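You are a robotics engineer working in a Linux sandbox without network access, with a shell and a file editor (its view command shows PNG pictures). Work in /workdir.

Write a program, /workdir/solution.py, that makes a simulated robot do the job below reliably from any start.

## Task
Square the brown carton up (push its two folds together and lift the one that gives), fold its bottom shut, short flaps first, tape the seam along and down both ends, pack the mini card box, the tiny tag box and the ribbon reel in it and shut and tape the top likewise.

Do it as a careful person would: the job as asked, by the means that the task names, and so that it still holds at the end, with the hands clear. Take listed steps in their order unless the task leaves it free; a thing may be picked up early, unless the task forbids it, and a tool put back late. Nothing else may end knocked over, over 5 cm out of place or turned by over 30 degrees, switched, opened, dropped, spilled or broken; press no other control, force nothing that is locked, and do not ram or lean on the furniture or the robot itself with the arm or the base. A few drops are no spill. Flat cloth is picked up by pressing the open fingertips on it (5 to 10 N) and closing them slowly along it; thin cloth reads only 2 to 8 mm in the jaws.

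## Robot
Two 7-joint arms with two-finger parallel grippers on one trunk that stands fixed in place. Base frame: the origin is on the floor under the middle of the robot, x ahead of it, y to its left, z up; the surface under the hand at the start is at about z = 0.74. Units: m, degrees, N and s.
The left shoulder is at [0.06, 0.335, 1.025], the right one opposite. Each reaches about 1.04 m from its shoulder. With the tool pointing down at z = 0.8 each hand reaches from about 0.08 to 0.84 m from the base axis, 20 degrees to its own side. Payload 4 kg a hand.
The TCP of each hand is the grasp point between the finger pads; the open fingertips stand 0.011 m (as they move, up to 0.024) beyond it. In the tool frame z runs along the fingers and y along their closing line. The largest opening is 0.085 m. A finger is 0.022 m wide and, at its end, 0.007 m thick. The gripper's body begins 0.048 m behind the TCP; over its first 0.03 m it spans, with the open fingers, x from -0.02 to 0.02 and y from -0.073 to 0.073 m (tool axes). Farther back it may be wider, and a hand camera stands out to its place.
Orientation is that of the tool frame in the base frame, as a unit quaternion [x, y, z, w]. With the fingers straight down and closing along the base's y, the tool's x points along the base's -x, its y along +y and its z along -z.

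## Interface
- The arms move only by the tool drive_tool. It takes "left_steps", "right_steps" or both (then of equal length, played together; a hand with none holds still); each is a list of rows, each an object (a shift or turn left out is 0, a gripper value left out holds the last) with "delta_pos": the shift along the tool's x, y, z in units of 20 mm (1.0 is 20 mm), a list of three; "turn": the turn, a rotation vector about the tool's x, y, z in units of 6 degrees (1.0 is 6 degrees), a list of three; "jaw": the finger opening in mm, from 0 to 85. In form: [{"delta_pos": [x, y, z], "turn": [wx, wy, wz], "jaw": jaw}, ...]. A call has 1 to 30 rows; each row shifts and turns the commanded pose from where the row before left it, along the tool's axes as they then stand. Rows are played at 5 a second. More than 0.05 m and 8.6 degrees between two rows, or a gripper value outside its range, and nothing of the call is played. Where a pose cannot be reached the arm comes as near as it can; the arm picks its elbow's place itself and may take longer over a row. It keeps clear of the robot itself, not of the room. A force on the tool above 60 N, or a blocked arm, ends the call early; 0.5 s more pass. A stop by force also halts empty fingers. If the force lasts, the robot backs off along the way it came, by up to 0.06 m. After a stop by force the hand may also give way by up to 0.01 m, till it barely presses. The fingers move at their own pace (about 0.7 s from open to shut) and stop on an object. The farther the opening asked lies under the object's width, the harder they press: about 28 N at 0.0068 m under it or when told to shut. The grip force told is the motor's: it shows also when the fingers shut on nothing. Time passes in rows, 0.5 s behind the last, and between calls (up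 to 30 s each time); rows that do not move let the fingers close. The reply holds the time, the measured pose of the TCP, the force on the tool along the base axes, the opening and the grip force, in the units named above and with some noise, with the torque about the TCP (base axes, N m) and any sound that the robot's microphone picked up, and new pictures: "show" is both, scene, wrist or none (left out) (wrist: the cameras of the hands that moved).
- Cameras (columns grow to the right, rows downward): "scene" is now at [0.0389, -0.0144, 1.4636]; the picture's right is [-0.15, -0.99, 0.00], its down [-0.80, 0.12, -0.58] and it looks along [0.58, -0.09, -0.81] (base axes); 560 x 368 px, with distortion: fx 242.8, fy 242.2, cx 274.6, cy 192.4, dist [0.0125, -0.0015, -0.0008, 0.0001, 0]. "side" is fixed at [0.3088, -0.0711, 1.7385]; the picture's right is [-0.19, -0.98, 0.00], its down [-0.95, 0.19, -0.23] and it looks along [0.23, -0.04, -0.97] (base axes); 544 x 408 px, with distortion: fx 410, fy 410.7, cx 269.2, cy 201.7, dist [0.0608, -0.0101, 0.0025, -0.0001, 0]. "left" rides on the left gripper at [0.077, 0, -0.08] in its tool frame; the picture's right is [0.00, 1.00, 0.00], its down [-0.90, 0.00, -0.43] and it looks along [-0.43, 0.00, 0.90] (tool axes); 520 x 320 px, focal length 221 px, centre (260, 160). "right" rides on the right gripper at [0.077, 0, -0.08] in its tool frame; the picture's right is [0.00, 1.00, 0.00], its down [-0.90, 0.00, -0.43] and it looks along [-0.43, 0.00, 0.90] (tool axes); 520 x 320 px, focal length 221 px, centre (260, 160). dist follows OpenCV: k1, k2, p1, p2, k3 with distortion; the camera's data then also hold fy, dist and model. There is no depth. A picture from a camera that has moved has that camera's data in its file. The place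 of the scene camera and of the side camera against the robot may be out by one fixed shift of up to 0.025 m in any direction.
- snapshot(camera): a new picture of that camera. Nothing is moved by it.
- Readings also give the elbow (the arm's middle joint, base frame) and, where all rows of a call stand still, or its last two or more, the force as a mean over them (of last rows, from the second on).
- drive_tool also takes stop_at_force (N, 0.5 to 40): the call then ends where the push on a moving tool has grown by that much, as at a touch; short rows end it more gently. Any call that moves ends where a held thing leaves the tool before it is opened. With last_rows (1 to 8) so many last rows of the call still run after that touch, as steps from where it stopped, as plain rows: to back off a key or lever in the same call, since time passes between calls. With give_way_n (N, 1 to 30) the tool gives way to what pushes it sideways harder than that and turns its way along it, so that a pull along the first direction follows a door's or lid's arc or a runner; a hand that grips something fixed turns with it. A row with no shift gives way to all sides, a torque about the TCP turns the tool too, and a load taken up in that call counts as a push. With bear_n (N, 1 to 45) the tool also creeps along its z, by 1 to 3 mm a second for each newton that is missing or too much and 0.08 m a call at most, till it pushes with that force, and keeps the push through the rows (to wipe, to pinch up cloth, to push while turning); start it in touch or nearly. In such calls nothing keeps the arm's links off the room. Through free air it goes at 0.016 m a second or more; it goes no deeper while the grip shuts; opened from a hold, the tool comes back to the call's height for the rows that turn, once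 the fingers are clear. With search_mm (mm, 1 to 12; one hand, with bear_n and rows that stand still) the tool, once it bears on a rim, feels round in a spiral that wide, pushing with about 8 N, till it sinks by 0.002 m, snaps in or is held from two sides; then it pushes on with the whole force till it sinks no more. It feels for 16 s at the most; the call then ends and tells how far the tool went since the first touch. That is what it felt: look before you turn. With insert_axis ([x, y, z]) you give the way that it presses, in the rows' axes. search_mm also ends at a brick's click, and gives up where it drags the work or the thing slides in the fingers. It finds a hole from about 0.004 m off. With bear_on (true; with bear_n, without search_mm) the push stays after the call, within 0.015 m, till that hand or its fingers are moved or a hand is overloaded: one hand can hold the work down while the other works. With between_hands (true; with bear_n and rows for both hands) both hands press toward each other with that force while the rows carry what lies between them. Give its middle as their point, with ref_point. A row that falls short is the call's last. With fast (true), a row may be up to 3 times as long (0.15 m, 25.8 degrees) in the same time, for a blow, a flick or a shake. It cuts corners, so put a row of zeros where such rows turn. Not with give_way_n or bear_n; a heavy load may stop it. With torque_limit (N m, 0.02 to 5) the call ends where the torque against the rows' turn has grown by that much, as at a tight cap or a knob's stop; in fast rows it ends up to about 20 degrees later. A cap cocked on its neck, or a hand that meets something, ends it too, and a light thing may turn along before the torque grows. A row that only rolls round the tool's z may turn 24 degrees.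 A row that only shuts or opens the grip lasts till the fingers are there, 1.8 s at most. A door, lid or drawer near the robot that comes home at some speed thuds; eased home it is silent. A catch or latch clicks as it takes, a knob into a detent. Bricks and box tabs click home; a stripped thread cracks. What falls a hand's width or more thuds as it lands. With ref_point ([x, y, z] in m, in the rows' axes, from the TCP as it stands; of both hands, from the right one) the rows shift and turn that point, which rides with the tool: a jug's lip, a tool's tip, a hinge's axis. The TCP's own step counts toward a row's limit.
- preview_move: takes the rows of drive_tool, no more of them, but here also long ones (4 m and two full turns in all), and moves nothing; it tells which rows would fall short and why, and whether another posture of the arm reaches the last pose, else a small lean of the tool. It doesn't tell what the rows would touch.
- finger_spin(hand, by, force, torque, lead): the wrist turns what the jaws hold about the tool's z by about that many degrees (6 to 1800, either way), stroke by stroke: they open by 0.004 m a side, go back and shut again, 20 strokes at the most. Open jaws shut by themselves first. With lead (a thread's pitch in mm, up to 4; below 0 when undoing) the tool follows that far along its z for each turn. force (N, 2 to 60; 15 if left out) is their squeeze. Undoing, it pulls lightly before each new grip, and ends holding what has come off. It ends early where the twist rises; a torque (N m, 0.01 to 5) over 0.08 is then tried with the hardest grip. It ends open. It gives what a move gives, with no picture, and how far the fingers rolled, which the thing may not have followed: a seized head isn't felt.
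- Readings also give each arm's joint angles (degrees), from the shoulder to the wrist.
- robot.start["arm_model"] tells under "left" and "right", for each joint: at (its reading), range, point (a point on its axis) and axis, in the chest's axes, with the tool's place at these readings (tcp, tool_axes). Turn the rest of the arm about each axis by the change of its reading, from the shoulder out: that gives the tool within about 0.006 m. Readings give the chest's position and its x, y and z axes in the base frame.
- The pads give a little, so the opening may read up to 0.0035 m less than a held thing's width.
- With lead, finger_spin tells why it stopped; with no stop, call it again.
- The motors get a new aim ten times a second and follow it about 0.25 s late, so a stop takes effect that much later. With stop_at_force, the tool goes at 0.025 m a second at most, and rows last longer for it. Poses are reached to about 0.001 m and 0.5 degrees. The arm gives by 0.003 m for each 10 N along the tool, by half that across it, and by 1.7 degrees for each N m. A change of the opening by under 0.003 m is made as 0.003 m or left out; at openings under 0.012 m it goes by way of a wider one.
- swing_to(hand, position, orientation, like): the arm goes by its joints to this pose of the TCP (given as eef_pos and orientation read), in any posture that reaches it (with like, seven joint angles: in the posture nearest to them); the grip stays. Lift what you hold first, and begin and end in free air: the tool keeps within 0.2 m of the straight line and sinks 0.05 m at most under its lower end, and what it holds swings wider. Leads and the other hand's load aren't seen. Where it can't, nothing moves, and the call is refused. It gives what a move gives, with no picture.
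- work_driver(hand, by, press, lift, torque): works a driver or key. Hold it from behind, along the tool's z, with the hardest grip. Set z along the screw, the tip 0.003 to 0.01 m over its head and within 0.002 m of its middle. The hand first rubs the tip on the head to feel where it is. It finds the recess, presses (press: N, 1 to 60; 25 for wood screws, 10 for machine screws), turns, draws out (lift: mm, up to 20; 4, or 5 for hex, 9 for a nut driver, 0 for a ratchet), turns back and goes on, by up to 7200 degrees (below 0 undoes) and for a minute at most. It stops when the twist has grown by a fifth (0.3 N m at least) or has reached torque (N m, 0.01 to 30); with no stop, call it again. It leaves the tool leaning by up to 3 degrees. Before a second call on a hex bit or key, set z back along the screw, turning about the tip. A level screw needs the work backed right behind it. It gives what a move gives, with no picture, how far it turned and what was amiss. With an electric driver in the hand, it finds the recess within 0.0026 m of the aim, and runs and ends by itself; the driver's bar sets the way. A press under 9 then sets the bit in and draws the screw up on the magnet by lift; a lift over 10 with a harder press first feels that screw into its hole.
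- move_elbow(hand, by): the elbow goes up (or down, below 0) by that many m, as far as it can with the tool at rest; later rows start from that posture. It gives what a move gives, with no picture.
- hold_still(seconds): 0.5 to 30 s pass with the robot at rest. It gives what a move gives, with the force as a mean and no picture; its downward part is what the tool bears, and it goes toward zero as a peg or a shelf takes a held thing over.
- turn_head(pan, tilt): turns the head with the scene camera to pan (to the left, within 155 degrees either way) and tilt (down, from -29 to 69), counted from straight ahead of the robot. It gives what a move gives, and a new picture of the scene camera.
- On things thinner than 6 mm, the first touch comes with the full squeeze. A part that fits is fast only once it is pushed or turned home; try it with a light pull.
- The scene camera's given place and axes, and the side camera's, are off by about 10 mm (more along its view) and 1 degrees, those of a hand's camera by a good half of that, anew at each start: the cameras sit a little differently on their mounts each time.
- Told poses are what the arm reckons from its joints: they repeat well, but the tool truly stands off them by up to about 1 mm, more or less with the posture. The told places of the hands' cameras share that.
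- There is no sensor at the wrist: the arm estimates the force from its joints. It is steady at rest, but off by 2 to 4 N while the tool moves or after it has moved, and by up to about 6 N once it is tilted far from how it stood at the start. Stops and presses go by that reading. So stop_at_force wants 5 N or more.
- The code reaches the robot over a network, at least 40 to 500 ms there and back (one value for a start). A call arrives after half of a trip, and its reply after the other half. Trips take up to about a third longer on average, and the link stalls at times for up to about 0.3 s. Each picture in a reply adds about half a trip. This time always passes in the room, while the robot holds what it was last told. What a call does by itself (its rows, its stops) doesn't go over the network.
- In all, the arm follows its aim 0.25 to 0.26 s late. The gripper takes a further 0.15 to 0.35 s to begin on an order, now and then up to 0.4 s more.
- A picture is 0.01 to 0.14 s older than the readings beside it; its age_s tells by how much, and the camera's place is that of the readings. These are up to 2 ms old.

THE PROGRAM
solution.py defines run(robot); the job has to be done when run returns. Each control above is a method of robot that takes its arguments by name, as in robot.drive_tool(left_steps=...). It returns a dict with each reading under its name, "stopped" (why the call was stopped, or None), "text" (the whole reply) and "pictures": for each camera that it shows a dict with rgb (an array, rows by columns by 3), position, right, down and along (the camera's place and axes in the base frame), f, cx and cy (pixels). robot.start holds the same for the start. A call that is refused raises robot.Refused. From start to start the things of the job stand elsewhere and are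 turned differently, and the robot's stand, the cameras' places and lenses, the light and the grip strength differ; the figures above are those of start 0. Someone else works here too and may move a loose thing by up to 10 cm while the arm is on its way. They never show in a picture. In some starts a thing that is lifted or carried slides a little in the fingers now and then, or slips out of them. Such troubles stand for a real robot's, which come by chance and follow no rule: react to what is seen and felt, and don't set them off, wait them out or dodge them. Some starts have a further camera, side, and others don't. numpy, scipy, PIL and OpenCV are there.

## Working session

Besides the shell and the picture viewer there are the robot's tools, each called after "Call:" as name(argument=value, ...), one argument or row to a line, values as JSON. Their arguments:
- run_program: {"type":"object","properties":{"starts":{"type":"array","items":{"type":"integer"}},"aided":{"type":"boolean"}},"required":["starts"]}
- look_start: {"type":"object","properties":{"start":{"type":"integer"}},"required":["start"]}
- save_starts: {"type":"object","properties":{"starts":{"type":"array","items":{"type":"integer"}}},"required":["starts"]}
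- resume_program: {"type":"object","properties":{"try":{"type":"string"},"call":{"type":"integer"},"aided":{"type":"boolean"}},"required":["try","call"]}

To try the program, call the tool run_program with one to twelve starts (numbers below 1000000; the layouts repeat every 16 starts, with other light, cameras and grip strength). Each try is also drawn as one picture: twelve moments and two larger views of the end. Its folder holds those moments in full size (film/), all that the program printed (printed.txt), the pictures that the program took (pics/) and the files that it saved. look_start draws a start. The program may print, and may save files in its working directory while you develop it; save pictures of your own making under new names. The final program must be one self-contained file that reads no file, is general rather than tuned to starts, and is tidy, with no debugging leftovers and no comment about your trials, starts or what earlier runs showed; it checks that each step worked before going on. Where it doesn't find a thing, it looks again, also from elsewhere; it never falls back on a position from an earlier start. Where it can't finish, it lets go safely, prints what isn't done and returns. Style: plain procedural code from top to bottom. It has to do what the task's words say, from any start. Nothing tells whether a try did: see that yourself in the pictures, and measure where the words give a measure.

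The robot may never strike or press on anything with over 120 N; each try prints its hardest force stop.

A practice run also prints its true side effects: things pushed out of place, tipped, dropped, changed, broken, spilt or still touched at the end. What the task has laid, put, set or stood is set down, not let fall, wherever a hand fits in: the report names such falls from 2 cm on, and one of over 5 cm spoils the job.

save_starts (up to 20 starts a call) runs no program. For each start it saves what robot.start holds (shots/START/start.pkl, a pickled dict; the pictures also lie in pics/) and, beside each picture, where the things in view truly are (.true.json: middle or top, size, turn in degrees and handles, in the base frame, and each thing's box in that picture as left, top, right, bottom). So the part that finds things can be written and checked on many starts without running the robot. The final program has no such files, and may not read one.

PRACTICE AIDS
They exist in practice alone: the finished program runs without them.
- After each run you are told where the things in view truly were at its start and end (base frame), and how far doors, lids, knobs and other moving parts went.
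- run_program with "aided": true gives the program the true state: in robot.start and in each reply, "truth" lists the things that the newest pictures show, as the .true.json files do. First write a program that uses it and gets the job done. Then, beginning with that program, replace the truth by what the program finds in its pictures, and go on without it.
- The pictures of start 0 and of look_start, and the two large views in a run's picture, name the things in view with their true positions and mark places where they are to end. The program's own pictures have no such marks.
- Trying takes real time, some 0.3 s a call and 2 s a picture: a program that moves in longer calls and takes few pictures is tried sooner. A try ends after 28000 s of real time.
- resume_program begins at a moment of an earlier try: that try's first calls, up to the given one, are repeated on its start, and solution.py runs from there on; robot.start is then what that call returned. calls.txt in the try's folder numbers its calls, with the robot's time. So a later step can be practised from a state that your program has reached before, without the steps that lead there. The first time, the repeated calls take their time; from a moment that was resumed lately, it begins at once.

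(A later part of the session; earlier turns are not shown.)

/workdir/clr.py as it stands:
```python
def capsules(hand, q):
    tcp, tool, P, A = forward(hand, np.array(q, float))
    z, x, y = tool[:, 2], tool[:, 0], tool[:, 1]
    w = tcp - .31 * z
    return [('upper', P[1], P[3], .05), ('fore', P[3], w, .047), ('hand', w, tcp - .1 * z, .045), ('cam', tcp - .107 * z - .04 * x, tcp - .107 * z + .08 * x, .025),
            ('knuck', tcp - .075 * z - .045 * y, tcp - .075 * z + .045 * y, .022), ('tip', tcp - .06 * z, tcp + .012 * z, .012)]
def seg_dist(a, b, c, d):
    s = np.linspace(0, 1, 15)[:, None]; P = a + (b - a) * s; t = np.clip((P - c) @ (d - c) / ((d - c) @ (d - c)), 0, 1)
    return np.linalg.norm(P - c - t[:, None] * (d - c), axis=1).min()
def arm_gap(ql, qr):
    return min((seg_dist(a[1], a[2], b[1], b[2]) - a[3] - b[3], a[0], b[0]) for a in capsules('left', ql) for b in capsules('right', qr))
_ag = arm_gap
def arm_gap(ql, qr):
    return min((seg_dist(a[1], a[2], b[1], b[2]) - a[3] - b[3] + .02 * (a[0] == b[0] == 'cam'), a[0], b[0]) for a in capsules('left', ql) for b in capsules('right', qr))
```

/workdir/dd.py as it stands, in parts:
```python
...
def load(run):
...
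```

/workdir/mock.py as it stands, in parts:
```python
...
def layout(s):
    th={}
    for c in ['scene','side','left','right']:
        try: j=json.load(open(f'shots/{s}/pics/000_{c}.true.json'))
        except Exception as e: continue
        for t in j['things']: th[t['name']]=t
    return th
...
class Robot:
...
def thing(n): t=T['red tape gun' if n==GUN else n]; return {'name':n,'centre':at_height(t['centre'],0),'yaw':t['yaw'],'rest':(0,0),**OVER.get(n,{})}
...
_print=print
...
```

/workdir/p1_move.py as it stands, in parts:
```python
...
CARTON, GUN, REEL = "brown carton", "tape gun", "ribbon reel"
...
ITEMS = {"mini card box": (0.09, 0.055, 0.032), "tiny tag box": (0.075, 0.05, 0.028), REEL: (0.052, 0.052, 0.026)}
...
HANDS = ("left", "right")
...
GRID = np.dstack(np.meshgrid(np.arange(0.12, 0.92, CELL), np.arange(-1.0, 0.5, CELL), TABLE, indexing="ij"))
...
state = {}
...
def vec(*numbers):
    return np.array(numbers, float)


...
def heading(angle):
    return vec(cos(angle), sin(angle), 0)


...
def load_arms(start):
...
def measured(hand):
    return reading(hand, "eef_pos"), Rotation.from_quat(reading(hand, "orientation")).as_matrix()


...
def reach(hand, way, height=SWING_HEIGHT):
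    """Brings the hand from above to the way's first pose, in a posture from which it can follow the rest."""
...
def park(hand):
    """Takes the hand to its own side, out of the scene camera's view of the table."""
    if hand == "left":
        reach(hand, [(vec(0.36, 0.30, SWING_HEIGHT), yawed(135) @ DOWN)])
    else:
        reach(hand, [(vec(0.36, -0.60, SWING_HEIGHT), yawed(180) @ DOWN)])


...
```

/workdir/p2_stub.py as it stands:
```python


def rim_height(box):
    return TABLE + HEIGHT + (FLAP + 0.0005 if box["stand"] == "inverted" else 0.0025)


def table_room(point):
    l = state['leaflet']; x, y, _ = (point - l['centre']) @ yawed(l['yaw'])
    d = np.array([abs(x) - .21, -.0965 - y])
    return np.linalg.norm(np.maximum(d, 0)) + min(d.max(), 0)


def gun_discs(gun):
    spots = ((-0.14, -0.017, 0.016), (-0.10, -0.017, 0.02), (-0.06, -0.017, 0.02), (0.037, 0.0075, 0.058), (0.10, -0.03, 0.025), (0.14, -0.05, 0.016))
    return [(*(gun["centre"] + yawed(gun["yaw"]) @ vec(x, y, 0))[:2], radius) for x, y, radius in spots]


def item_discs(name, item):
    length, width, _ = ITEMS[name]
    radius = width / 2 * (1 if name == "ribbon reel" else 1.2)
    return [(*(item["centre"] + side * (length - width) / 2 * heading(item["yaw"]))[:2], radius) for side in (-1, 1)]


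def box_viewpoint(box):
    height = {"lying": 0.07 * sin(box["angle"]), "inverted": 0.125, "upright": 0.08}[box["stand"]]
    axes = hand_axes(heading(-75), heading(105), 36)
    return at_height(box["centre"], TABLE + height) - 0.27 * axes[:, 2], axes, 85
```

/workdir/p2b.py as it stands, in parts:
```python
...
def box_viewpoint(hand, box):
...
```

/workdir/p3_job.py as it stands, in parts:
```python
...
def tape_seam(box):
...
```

```bash
cd /workdir && export OMP_NUM_THREADS=1 OPENBLAS_NUM_THREADS=1 && cat > m7.py <<'EOF'
import sys
args=sys.argv[1:]; sys.argv=sys.argv[:1]
src=open('mock.py').read().split("if __name__")[0]; exec(src)
def case(a):
    global T,INFO,S
    s,dx,dy,dyaw=a; S=s; T=layout(s); INFO=[]; state.clear()
    r=Robot(pickle.load(open(f'shots/{s}/start.pkl','rb')))
    state.update(robot=r,readings=dict(r.start),sounds='',loads={},things={},lifted=set()); load_arms(r.start); state['aim']={h:measured(h) for h in HANDS}
    state['room']=np.ones(GRID.shape[:2]); state['things']={n:thing(n) for n in (*ITEMS,GUN)}
    out=[]
    for stand in ('inverted','upright'):
        c,y=PL[s]; c=vec(*c,0)+dx*heading(y)+dy*heading(y+90)
        box=state['box']={'stand':stand,'centre':c,'yaw':y+dyaw,'angle':88,'flaps':(90,90,50,50)}; state['place']=(c,y+dyaw)
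        for h in HANDS: park(h)
        reach('left',[box_viewpoint('left',box)]); r.low.clear(); state.pop('gun home',None)
        try: tape_seam(box)
        except Trouble as e: out.append(str(e))
        out.append('%d(q%d)'%r.low.get('lay_tape:r',(99,0)))
    return '%s %s'%(a,' '.join(out))
PL={9:((.49,-.21),204),6:((.50,-.21),204),7:((.45,-.12),216),10:((.428,-.138),212)}
if __name__=='__main__':
    A=[(s,dx,dy,dyaw) for s in PL for dx,dy in ((0,0),(.018,0),(-.018,0),(0,.018),(0,-.018)) for dyaw in (-6,-3,0,3,6)]
    R=Pool(2).map(case,A)
    for i in range(0,len(R),5): _print(A[i][:3],' | '.join(x.split(') ',1)[1] for x in R[i:i+5]))
EOF
time python3 m7.py; grep -h '>> #.* box' runs/05[23]_*/log.txt | grep -E '\[ ?(8|9|10)[0-9]* +(8|9|10)[0-9]* +5[0-9] +5[0-9]\]' | awk '{print $4,$5,$6,$7,$8,$9}' | head -40 | column -c 200
```

```text
(9, 0, 0) 7(q4) 7(q4) | 10(q6) 10(q6) | 9(q6) 10(q6) | 5(q6) 10(q6) | 0(q6) 10(q6)
(9, 0.018, 0) 7(q4) 7(q4) | 10(q6) 10(q4) | 10(q6) 10(q6) | 10(q6) 10(q6) | 7(q6) 11(q6)
(9, -0.018, 0) 8(q4) 7(q4) | 8(q6) 10(q6) | 3(q6) 10(q6) | -1(q0) 8(q6) | -1(q0) 3(q6)
(9, 0, 0.018) 10(q6) 10(q4) | 9(q6) 10(q6) | 5(q6) 10(q6) | 0(q6) 10(q6) | -1(q0) 6(q6)
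(9, 0, -0.018) 4(q4) 3(q4) | 8(q4) 7(q4) | 10(q6) 10(q6) | 9(q6) 10(q6) | 5(q6) 11(q6)
(6, 0, 0) 8(q4) 8(q4) | 10(q6) 12(q4) | 6(q6) 12(q6) | 0(q6) 11(q6) | -1(q0) 6(q6)
(6, 0.018, 0) 8(q4) 7(q4) | 11(q6) 12(q4) | 11(q6) 12(q6) | 7(q6) 12(q6) | 3(q6) 12(q6)
(6, -0.018, 0) 9(q4) 8(q4) | 3(q6) 12(q4) | -1(q0) 9(q6) | -1(q0) 2(q6) | -1(q0) -1(q0)
(6, 0, 0.018) 10(q6) 11(q4) | 6(q6) 12(q6) | 0(q6) 11(q6) | -1(q0) 6(q6) | -1(q0) 1(q6)
(6, 0, -0.018) 5(q4) 4(q4) | 9(q4) 9(q4) | 10(q6) 12(q6) | 5(q6) 12(q6) | 0(q6) 10(q6)
(7, 0, 0) 6(q4) 5(q4) | 10(q4) 10(q4) | 10(q6) 14(q4) | 7(q6) 15(q6) | 3(q6) 12(q6)
(7, 0.018, 0) 6(q4) 5(q4) | 10(q4) 9(q4) | 10(q6) 13(q4) | 10(q6) 15(q6) | 8(q6) 15(q6)
(7, -0.018, 0) 7(q4) 6(q4) | 10(q6) 10(q4) | 6(q6) 14(q4) | 0(q6) 10(q6) | -1(q0) 6(q6)
(7, 0, 0.018) 10(q4) 9(q4) | 10(q6) 13(q4) | 7(q6) 15(q6) | 3(q6) 12(q6) | -1(q0) 8(q6)
(7, 0, -0.018) 3(q4) 2(q4) | 7(q4) 6(q4) | 10(q6) 10(q4) | 10(q6) 15(q4) | 7(q6) 15(q6)
(10, 0, 0) 1(q4) 0(q4) | 5(q4) 4(q4) | 9(q4) 8(q4) | 9(q6) 12(q4) | 9(q6) 13(q6)
(10, 0.018, 0) 1(q4) 1(q4) | 5(q4) 4(q4) | 9(q4) 8(q4) | 9(q6) 12(q4) | 9(q6) 13(q6)
(10, -0.018, 0) 1(q4) 0(q4) | 5(q4) 4(q4) | 9(q4) 8(q4) | 9(q6) 12(q4) | 9(q6) 13(q6)
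(10, 0, 0.018) 4(q4) 3(q4) | 8(q4) 7(q4) | 9(q6) 11(q4) | 9(q6) 13(q6) | 9(q6) 13(q6)
(10, 0, -0.018) -1(q0) -1(q0) | 2(q4) 1(q4) | 6(q4) 5(q4) | 9(q6) 9(q4) | 9(q6) 13(q4)
real	2m4.534s
user	4m3.814s
sys	0m0.269s
bash: column: command not found
```

```bash
cd /workdir && ls && wc -l p1_move.py p2a.py p2b.py p3_job.py devlog.py && cat mk.sh
```

```text
box.py
clr.py
dd.py
devarm.py
devdrop.py
devlog.py
devstage.py
devtruth.py
dry.py
dv.py
e1.py
e2.py
e3.py
e4.py
e5.py
e6.py
e7.py
ed.py
ed2.py
flap.py
flip.py
g1.py
g2.py
g3.py
g4.py
g5.py
g6.py
g7.py
g8.py
g9.py
gun0.py
gun1.py
k1.py
k10.py
k11.py
k2.py
k3.py
k4.py
k5.py
k6.py
k7.py
k8.py
k9.py
kin.py
lg.sh
lib0.py
log.txt
m2.py
m3.py
m4.py
m5.py
m6.py
m7.py
mk.sh
mk_all.sh
mock.py
mont.py
off.py
old
p1_move.py
p2_stub.py
p2a.py
p2b.py
p3_job.py
pics
probe.py
rs.py
runs
shots
solution.py
sq.py
st.py
start0
summ.py
t1.py
t10.py
t11.py
t12.py
t13.py
t14.py
t2.py
t3.py
t4.py
t5.py
t6.py
t7.py
t8.py
t9.py
tape.py
tape4.py
tmp
v1.py
v2.py
v3.py
v4.py
vdev.py
vt.py
x1.py
   430 p1_move.py
   402 p2a.py
   325 p2b.py
   867 p3_job.py
   150 devlog.py
  2174 total
#!/bin/bash
# usage: mk.sh file...  -> concatenates into solution.py
cat "$@" > /workdir/solution.py
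```

```bash
cd /workdir && cat p1_move.py
```

```text
"""Squares a flat carton up, tapes its bottom, packs three things in it and tapes its top.

Units are m, degrees and N, in the robot's base frame. A pose is (position, rotation matrix) and
may carry a finger opening in mm as a third member. A way is a list of poses.
"""
import functools
import itertools

import cv2
import numpy as np
from scipy.spatial.transform import Rotation

TABLE = 0.74
CARTON, GUN, REEL = "brown carton", "tape gun", "ribbon reel"
LENGTH, WIDTH, HEIGHT, FLAP, CARD, SLOT = 0.19, 0.135, 0.091, 0.068, 0.0035, 0.003
ITEMS = {"mini card box": (0.09, 0.055, 0.032), "tiny tag box": (0.075, 0.05, 0.028), REEL: (0.052, 0.052, 0.026)}

# The gun's axes: along the handle to the nose, toward the roll, and out of its upper side.
GUN_GRIP = np.array([-0.053, -0.017, -0.002])
GUN_ROLL = np.array([0.0353, 0.01, 0.0])
GUN_ROLLER = np.array([0.1415, -0.0505, 0.0])
GUN_BLADE = np.array([0.1305, -0.0245, 0.0])
GUN_DISCS = ((-0.14, -0.017, 0.016), (-0.10, -0.017, 0.02), (-0.06, -0.017, 0.02), (0.037, 0.0075, 0.058),
             (0.10, -0.03, 0.025), (0.14, -0.05, 0.016))  # x, y and radius; together they cover it
HANDLE_WIDTH, HANDLE_THICKNESS, ROLLER_RADIUS = 0.022, 0.034, 0.012
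GUN_SLANT = 34  # by so much the nose hangs down in the fingers

# How a thing may rest or lean after a fall: rolled about its length, and with its front end down, by so many degrees.
RESTS = {GUN: ((180, -4), (-90, 48.5), (-90, -21.6), (90, -7), (-90, 25), (-45, 0), (45, 0), (-45, 35), (-135, 35), (0, 35)),
         REEL: ((90, 0),), "mini card box": ((90, 0), (0, 90)), "tiny tag box": ((90, 0), (0, 90))}

ATTEMPTS = 7
HANDS = ("left", "right")
UP = np.array([0.0, 0.0, 1.0])
DOWN = np.diag([-1.0, 1.0, -1.0])
SWING_HEIGHT = 1.09
GRASP_LEAN = 14
ELBOW = {"left": -15, "right": -65}  # joint 3, as it suits the work
LOWEST_ELBOW = 104  # joint 2, beyond which the elbow comes near the table

DIRECTIONS = 12  # of the lines that are told apart in a picture
CELL = 0.004
GRID = np.dstack(np.meshgrid(np.arange(0.12, 0.92, CELL), np.arange(-1.0, 0.5, CELL), TABLE, indexing="ij"))
# The lowest and highest brightness, red over green and green over blue, as logarithms against the table's wood.
COLOURS = {"card": ((-0.6, -0.02, -0.04), (-0.13, 0.17, 0.2)),
           "white": ((-0.35, -0.3, -0.6), (9, 0.0, -0.12)),
           "teal": ((-9, -9, -0.7), (9, -0.3, 0.1)),
           "crimson": ((-9, 0.08, -9), (9, 9, -0.24)),
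           "red": ((-9, 0.3, -0.3), (9, 9, 0.1)),
           "orange": ((-9, 0.08, 0.05), (9, 0.45, 9)),
           "yellow": ((-0.8, -0.15, 0.15), (9, 0.11, 9))}

state = {}


class Trouble(Exception):
    """A move or a look went wrong; the step may be tried again."""


# ---------------------------------------------------------------- geometry

def vec(*numbers):
    return np.array(numbers, float)


def at_height(point, z):
    return vec(point[0], point[1], z)


def unit(v):
    return v / np.linalg.norm(v)


def about(axis, angle):
    return Rotation.from_rotvec(unit(np.asarray(axis, float)) * np.radians(angle)).as_matrix()


def yawed(angle):
    return about(UP, angle)


def pitched(angle):
    return about((0, 1, 0), angle)


def heading(angle):
    return vec(cos(angle), sin(angle), 0)


def sin(angle):
    return np.sin(np.radians(angle))


def cos(angle):
    return np.cos(np.radians(angle))


def wrapped(angle, period=360):
    return (angle + period / 2) % period - period / 2


def angle_between(first, second):
    return np.degrees(Rotation.from_matrix(first.T @ second).magnitude())


def same_place(a, b, shift, turn, period=360):
    return np.linalg.norm(a["centre"] - b["centre"]) < shift and abs(wrapped(a["yaw"] - b["yaw"], period)) < turn


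def between(a, b, share):
    turn = Rotation.from_matrix(a[1].T @ b[1]).as_rotvec()
    return (a[0] + (b[0] - a[0]) * share, a[1] @ Rotation.from_rotvec(turn * share).as_matrix(), *b[2:])


def rows_needed(a, b, step, turn):
    return max(1, int(np.ceil(max(np.linalg.norm(b[0] - a[0]) / step, angle_between(a[1], b[1]) / turn) - 1e-6)))


def in_steps(way, step, turn):
    """The poses along a way behind its first, no farther apart than a step and a turn."""
    counts = [rows_needed(a, b, step, turn) for a, b in zip(way, way[1:])]
    return [between(a, b, (i + 1) / count) for a, b, count in zip(way, way[1:], counts) for i in range(count)]


def shifted(pose, by):
    return (pose[0] + by, *pose[1:])


def hand_axes(camera_side, lean_side=None, lean=0):
    """Fingers down, the camera toward camera_side, then the wrist leaning toward lean_side."""
    upright = np.column_stack([camera_side, np.cross(-UP, camera_side), -UP])
    return upright if lean_side is None else about(np.cross(UP, lean_side), lean) @ upright


def tip_length(gap):
    """How far the fingertips stand beyond the TCP at an opening in mm."""
    return 0.011 + 0.0533 * (np.sqrt(1 - ((gap / 2000 - 0.005) / 0.057) ** 2) - 0.753)


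def touching(point, normal, axes, gap=0):
    """The pose in which the fingertips' foremost edge lies at a point of a face."""
    edge = -np.clip(axes[:, :2].T @ normal / 0.15, -1, 1) * (0.010, gap / 2000 + 0.006)
    return point - axes[:, :2] @ edge - axes[:, 2] * (tip_length(gap) - 0.001), axes, gap


# ---------------------------------------------------------------- the arms' model

def load_arms(start):
    chest = vec(*start["chest position"])
    state["arms"] = {}
    for hand, arm in start["arm_model"].items():
        limits = np.array(arm["range"], float)
        state["arms"][hand] = {
            "at": vec(*arm["at"]), "low": limits[:, 0], "high": limits[:, 1],
            "axes": [unit(vec(*axis)) for axis in arm["axis"]], "points": np.array(arm["point"]) + chest,
            "tcp": arm["tcp"] + chest, "tool": Rotation.from_matrix(np.array(arm["tool_axes"]).T).as_matrix()}


def shoulder(hand):
    return state["arms"][hand]["points"][1]


def forward(hand, joints):
    """The tool's position and axes, and each joint's point and axis."""
    arm = state["arms"][hand]
    turns = Rotation.from_rotvec(arm["axes"] * np.radians(joints - arm["at"])[:, None]).as_matrix()
    rotation, offset, points, axes = np.eye(3), np.zeros(3), [], []
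    for axis, point, turn in zip(arm["axes"], arm["points"], turns):
        points.append(rotation @ point + offset)
        axes.append(rotation @ axis)
        offset = offset + rotation @ (point - turn @ point)
        rotation = rotation @ turn
    return rotation @ arm["tcp"] + offset, rotation @ arm["tool"], np.array(points), np.array(axes)


def inverse(hand, pose, joints, easing=0):
    """The joint angles nearest to the given ones that reach a pose, or None.

    The first rounds, so many as easing tells, also draw the joints from their limits and set the elbow.
    """
    arm = state["arms"][hand]
    middle, half = (arm["low"] + arm["high"]) / 2, (arm["high"] - arm["low"]) / 2
    for count in range(easing + 10):
        tcp, tool, points, axes = forward(hand, joints)
        error = np.r_[pose[0] - tcp, 0.3 * Rotation.from_matrix(pose[1] @ tool.T).as_rotvec()]
        jacobian = np.vstack([np.cross(axes, tcp - points).T, 0.3 * axes.T])
        solver = jacobian.T @ np.linalg.inv(jacobian @ jacobian.T + 1e-4 * np.eye(6))
        change = solver @ error
        if count < easing:
            comfort = -30 * ((joints - middle) / half) ** 7 / half
            comfort[2] -= 0.01 * (joints[2] - ELBOW[hand])
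            change += (np.eye(7) - solver @ jacobian) @ comfort
        elif np.linalg.norm(error) < 5e-4:
            break
        change *= 0.4 / max(0.4, np.abs(change).max())
        joints = np.clip(joints + np.degrees(change), arm["low"], arm["high"])
    return joints if np.linalg.norm(error) < 0.002 else None


def follow(hand, joints, way):
    """The least leeway of any joint along a way (-1: it can't be followed) and the last posture.

    A joint that has to whirl round, as near a straight wrist, counts as having little.
    """
    arm, margin = state["arms"][hand], 90
    for pose in in_steps(way, 0.04, 10):
        before, joints = joints, inverse(hand, pose, joints)
        if joints is None or joints[1] > LOWEST_ELBOW:
            return -1, None
        margin = min(margin, (joints - arm["low"]).min(), (arm["high"] - joints).min(), 300 / (1 + np.abs(joints - before).max()))
    return margin, joints


def merit(hand, joints, approach, way):
    """How well a posture suits an approach and the way behind it; below 0 it doesn't do."""
    margin, joints = follow(hand, joints, approach)
    if margin >= 0:
        margin = min(margin, follow(hand, joints, way)[0])
    if margin < 8:
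        return margin
    return min(margin, 16) + 8 * (joints[5] > 0) + np.clip(12 - 0.4 * abs(joints[2] - ELBOW[hand]), 0, 8)


def postures(hand, pose):
    """The distinct elbow-up postures that reach a pose."""
    found = []
    for wrist, roll in itertools.product(((10, 70), (-90, 60), (90, 60), (100, -60), (-100, -60)), (-110, 0, 110)):
        joints = inverse(hand, pose, vec(0 if hand == "left" else -20, 45, ELBOW[hand], 90, *wrist, roll), 24)
        if (joints is not None and joints[1] > -25 and abs(joints[2] - ELBOW[hand]) < 60
                and all(np.abs(joints - other).max() > 40 for other in found)):
            found.append(joints)
    return found


# ---------------------------------------------------------------- moving

def note(reply):
    state["readings"].update(reply)
    state["sounds"] += "".join(line for line in reply["text"].splitlines() if line.startswith("heard"))
    return reply


def reading(hand, name):
    return np.array(state["readings"][f"{hand}_{name}"], float)


def measured(hand):
    return reading(hand, "eef_pos"), Rotation.from_quat(reading(hand, "orientation")).as_matrix()


def aimed(hand):
    return state["aim"][hand]


def gap(hand):
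    return 1000 * float(reading(hand, "finger_gap"))


def check_loads():
    for hand, (name, width) in list(state["loads"].items()):
        if gap(hand) < width - 2:
            del state["loads"][hand]
            raise Trouble(f"the {name} has slipped out of the fingers")


def wait(seconds):
    while seconds > 0:
        note(state["robot"].hold_still(seconds=max(0.5, min(30, seconds))))
        seconds -= 30
    check_loads()


def heard(sound):
    return sound in state["sounds"]


def row(a, b):
    step = {"delta_pos": (a[1].T @ (b[0] - a[0]) / 0.02).tolist(),
            "turn": (np.degrees(Rotation.from_matrix(a[1].T @ b[1]).as_rotvec()) / 6).tolist()}
    if len(b) > 2:
        step["jaw"] = float(b[2])
    return step


def go(ways, step=0.04, turn=8.0, feel=None, loosely=False):
    """Plays each hand's way, pose for pose together.

    With feel (N) it ends at a touch, and loosely it ends where an arm falls short; it then returns True.
    """
    options, state["sounds"] = {"stop_at_force": feel} if feel else {}, ""
    while all(ways.values()):
        legs = {hand: list(zip([aimed(hand)] + way, way)) for hand, way in ways.items()}
        counts = np.max([[rows_needed(a, b, step, turn) for a, b in leg] for leg in legs.values()], axis=0)
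        ways = {hand: [between(a, b, (i + 1) / n) for (a, b), n in zip(leg, counts) for i in range(n)]
                for hand, leg in legs.items()}
        played = min(30, int(counts.sum()))
        rows = {f"{hand}_steps": [row(a, b) for a, b in zip([aimed(hand)] + way, way[:played])]
                for hand, way in ways.items()}
        reply = note(state["robot"].drive_tool(**rows, **options))
        stopped = reply["stopped"] or ""
        short = [hand for hand, way in ways.items() if fell_short(hand, way[played - 1], reply)]
        state["aim"].update({hand: way[played - 1][:2] for hand, way in ways.items()})
        state["aim"].update({hand: measured(hand) for hand in (HANDS if stopped else ways if short else ())})
        check_loads()
        if "left the tool" in stopped:
            played = int(stopped.split("row ")[1].split()[0].strip(":,")) - 1
        elif (stopped and feel) or (short and loosely and not stopped):
            return True
        elif stopped or short:
            raise Trouble(stopped or f"the {short[0]} arm fell short")
        ways = {hand: way[played:] for hand, way in ways.items()}
    return False


def fell_short(hand, pose, reply):
    position, axes = measured(hand)
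    return np.linalg.norm(position - pose[0]) > 0.025 or angle_between(axes, pose[1]) > 7


def move(hand, *way, **options):
    return go({hand: list(way)}, **options)


def move_both(pose_of, stations, **options):
    """Moves both hands through pose_of(hand, *station) for each station."""
    return go({hand: [pose_of(hand, *station) for station in stations] for hand in HANDS}, **options)


def set_jaws(hand, opening):
    move(hand, (*aimed(hand), opening))


def settle(hand):
    """In free air: makes up for what the hand stands off its aim, as it does after a stop."""
    goal, (position, axes) = aimed(hand), measured(hand)
    if np.linalg.norm(position - goal[0]) > 0.0015 or angle_between(axes, goal[1]) > 0.7:
        state["aim"][hand] = position, axes
        move(hand, goal)


def wrench(hand):
    return np.r_[reading(hand, "force"), reading(hand, "ft_torque")]


def push_at(hand, point, normal, unloaded):
    """How hard the hand, or what it holds, bears on a face at a point."""
    noise = np.repeat((1.2, 0.12), 3)
    pattern = np.r_[normal, np.cross(point - measured(hand)[0], normal)] / noise
    return pattern @ ((wrench(hand) - unloaded) / noise) / (pattern @ pattern)


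def raised(hand, pose, height=SWING_HEIGHT):
    """A pose above all that stands on the table, drawn toward the shoulder where the reach asks for it."""
    position = at_height(pose[0], max(pose[0][2], height))
    wrist = position - 0.31 * pose[1][:, 2] - shoulder(hand)
    span = np.hypot(*wrist[:2])
    room = np.sqrt(max(0.645 ** 2 - wrist[2] ** 2, 0.06))
    return (position + at_height(wrist, 0) * (np.clip(span, 0.24, room) / span - 1), *pose[1:])


def direct_way(hand, pose, height):
    return [raised(hand, aimed(hand), height), raised(hand, pose, height), pose]


def best_posture(hand, way, height=SWING_HEIGHT):
    """The merit of the posture that suits a way best, and that posture (None: the arm goes on as it stands)."""
    joints, arrive = reading(hand, "joint angles"), raised(hand, way[0])
    direct = merit(hand, joints, [aimed(hand), *direct_way(hand, way[0], height)], way)
    options = [(direct + 3 * (direct >= 0), direct, None)]
    if direct < 28:
        for posture in postures(hand, arrive):
            worth = merit(hand, posture, [arrive, way[0]], way)
            options.append((worth - 0.002 * np.abs(posture - joints).sum() * (worth > 2), worth, posture))
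    return max(options, key=lambda option: option[0])[1:]


def reach(hand, way, height=SWING_HEIGHT):
    """Brings the hand from above to the way's first pose, in a posture from which it can follow the rest."""
    worth, posture = best_posture(hand, way, height)
    if worth < 0:
        raise Trouble(f"the {hand} arm can't reach its work")
    if posture is None:
        move(hand, *direct_way(hand, way[0], height))
    else:
        if aimed(hand)[0][2] < SWING_HEIGHT - 0.01:
            move(hand, raised(hand, aimed(hand)), loosely=True)
        swing(hand, raised(hand, way[0]), posture)
        move(hand, way[0])
    settle(hand)


def first_in_reach(hand, options):
    """Of some options (cost, way, ...), the cheapest whose way the arm can follow, or None."""
    return next((option for option in sorted(options, key=lambda option: option[0]) if best_posture(hand, option[1])[0] > 4), None)


def swing(hand, pose, posture):
    """Changes the arm's posture on the way to a pose; the wrist is flipped in stages that keep the hand high."""
    joints = reading(hand, "joint angles")
    flips = abs(posture[4] - joints[4]) > 90
    stages = [joints + (posture - joints) * share for share in (0.33, 0.67) if flips]
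    for stage in stages:
        while forward(hand, stage)[0][2] < SWING_HEIGHT - 0.02:
            stage[1] -= 2
    for like, goal in zip(stages + [posture], [forward(hand, stage) for stage in stages] + [pose]):
        try:
            reply = note(state["robot"].swing_to(hand=hand, position=goal[0].tolist(), like=like.tolist(),
                                                 orientation=Rotation.from_matrix(goal[1]).as_quat().tolist()))
        except state["robot"].Refused as refusal:
            raise Trouble(str(refusal))
        state["aim"][hand] = measured(hand) if reply["stopped"] else goal[:2]
        check_loads()
        if reply["stopped"]:
            raise Trouble(reply["stopped"])


def park(hand):
    """Takes the hand to its own side, out of the scene camera's view of the table."""
    if hand == "left":
        reach(hand, [(vec(0.36, 0.30, SWING_HEIGHT), yawed(135) @ DOWN)])
    else:
        reach(hand, [(vec(0.36, -0.60, SWING_HEIGHT), yawed(180) @ DOWN)])


def viewpoint(hand, target, distance, turn=0):
    """A pose that points at a target from above; the camera faces away from the shoulder, then turns."""
    outward = at_height(target - shoulder(hand), 0)
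    lean = np.clip(130 * (np.linalg.norm(outward) - 0.40), -15, 32)
    axes = hand_axes(yawed(turn) @ unit(outward), -unit(outward), lean)
    return target - distance * axes[:, 2], axes, 85
```

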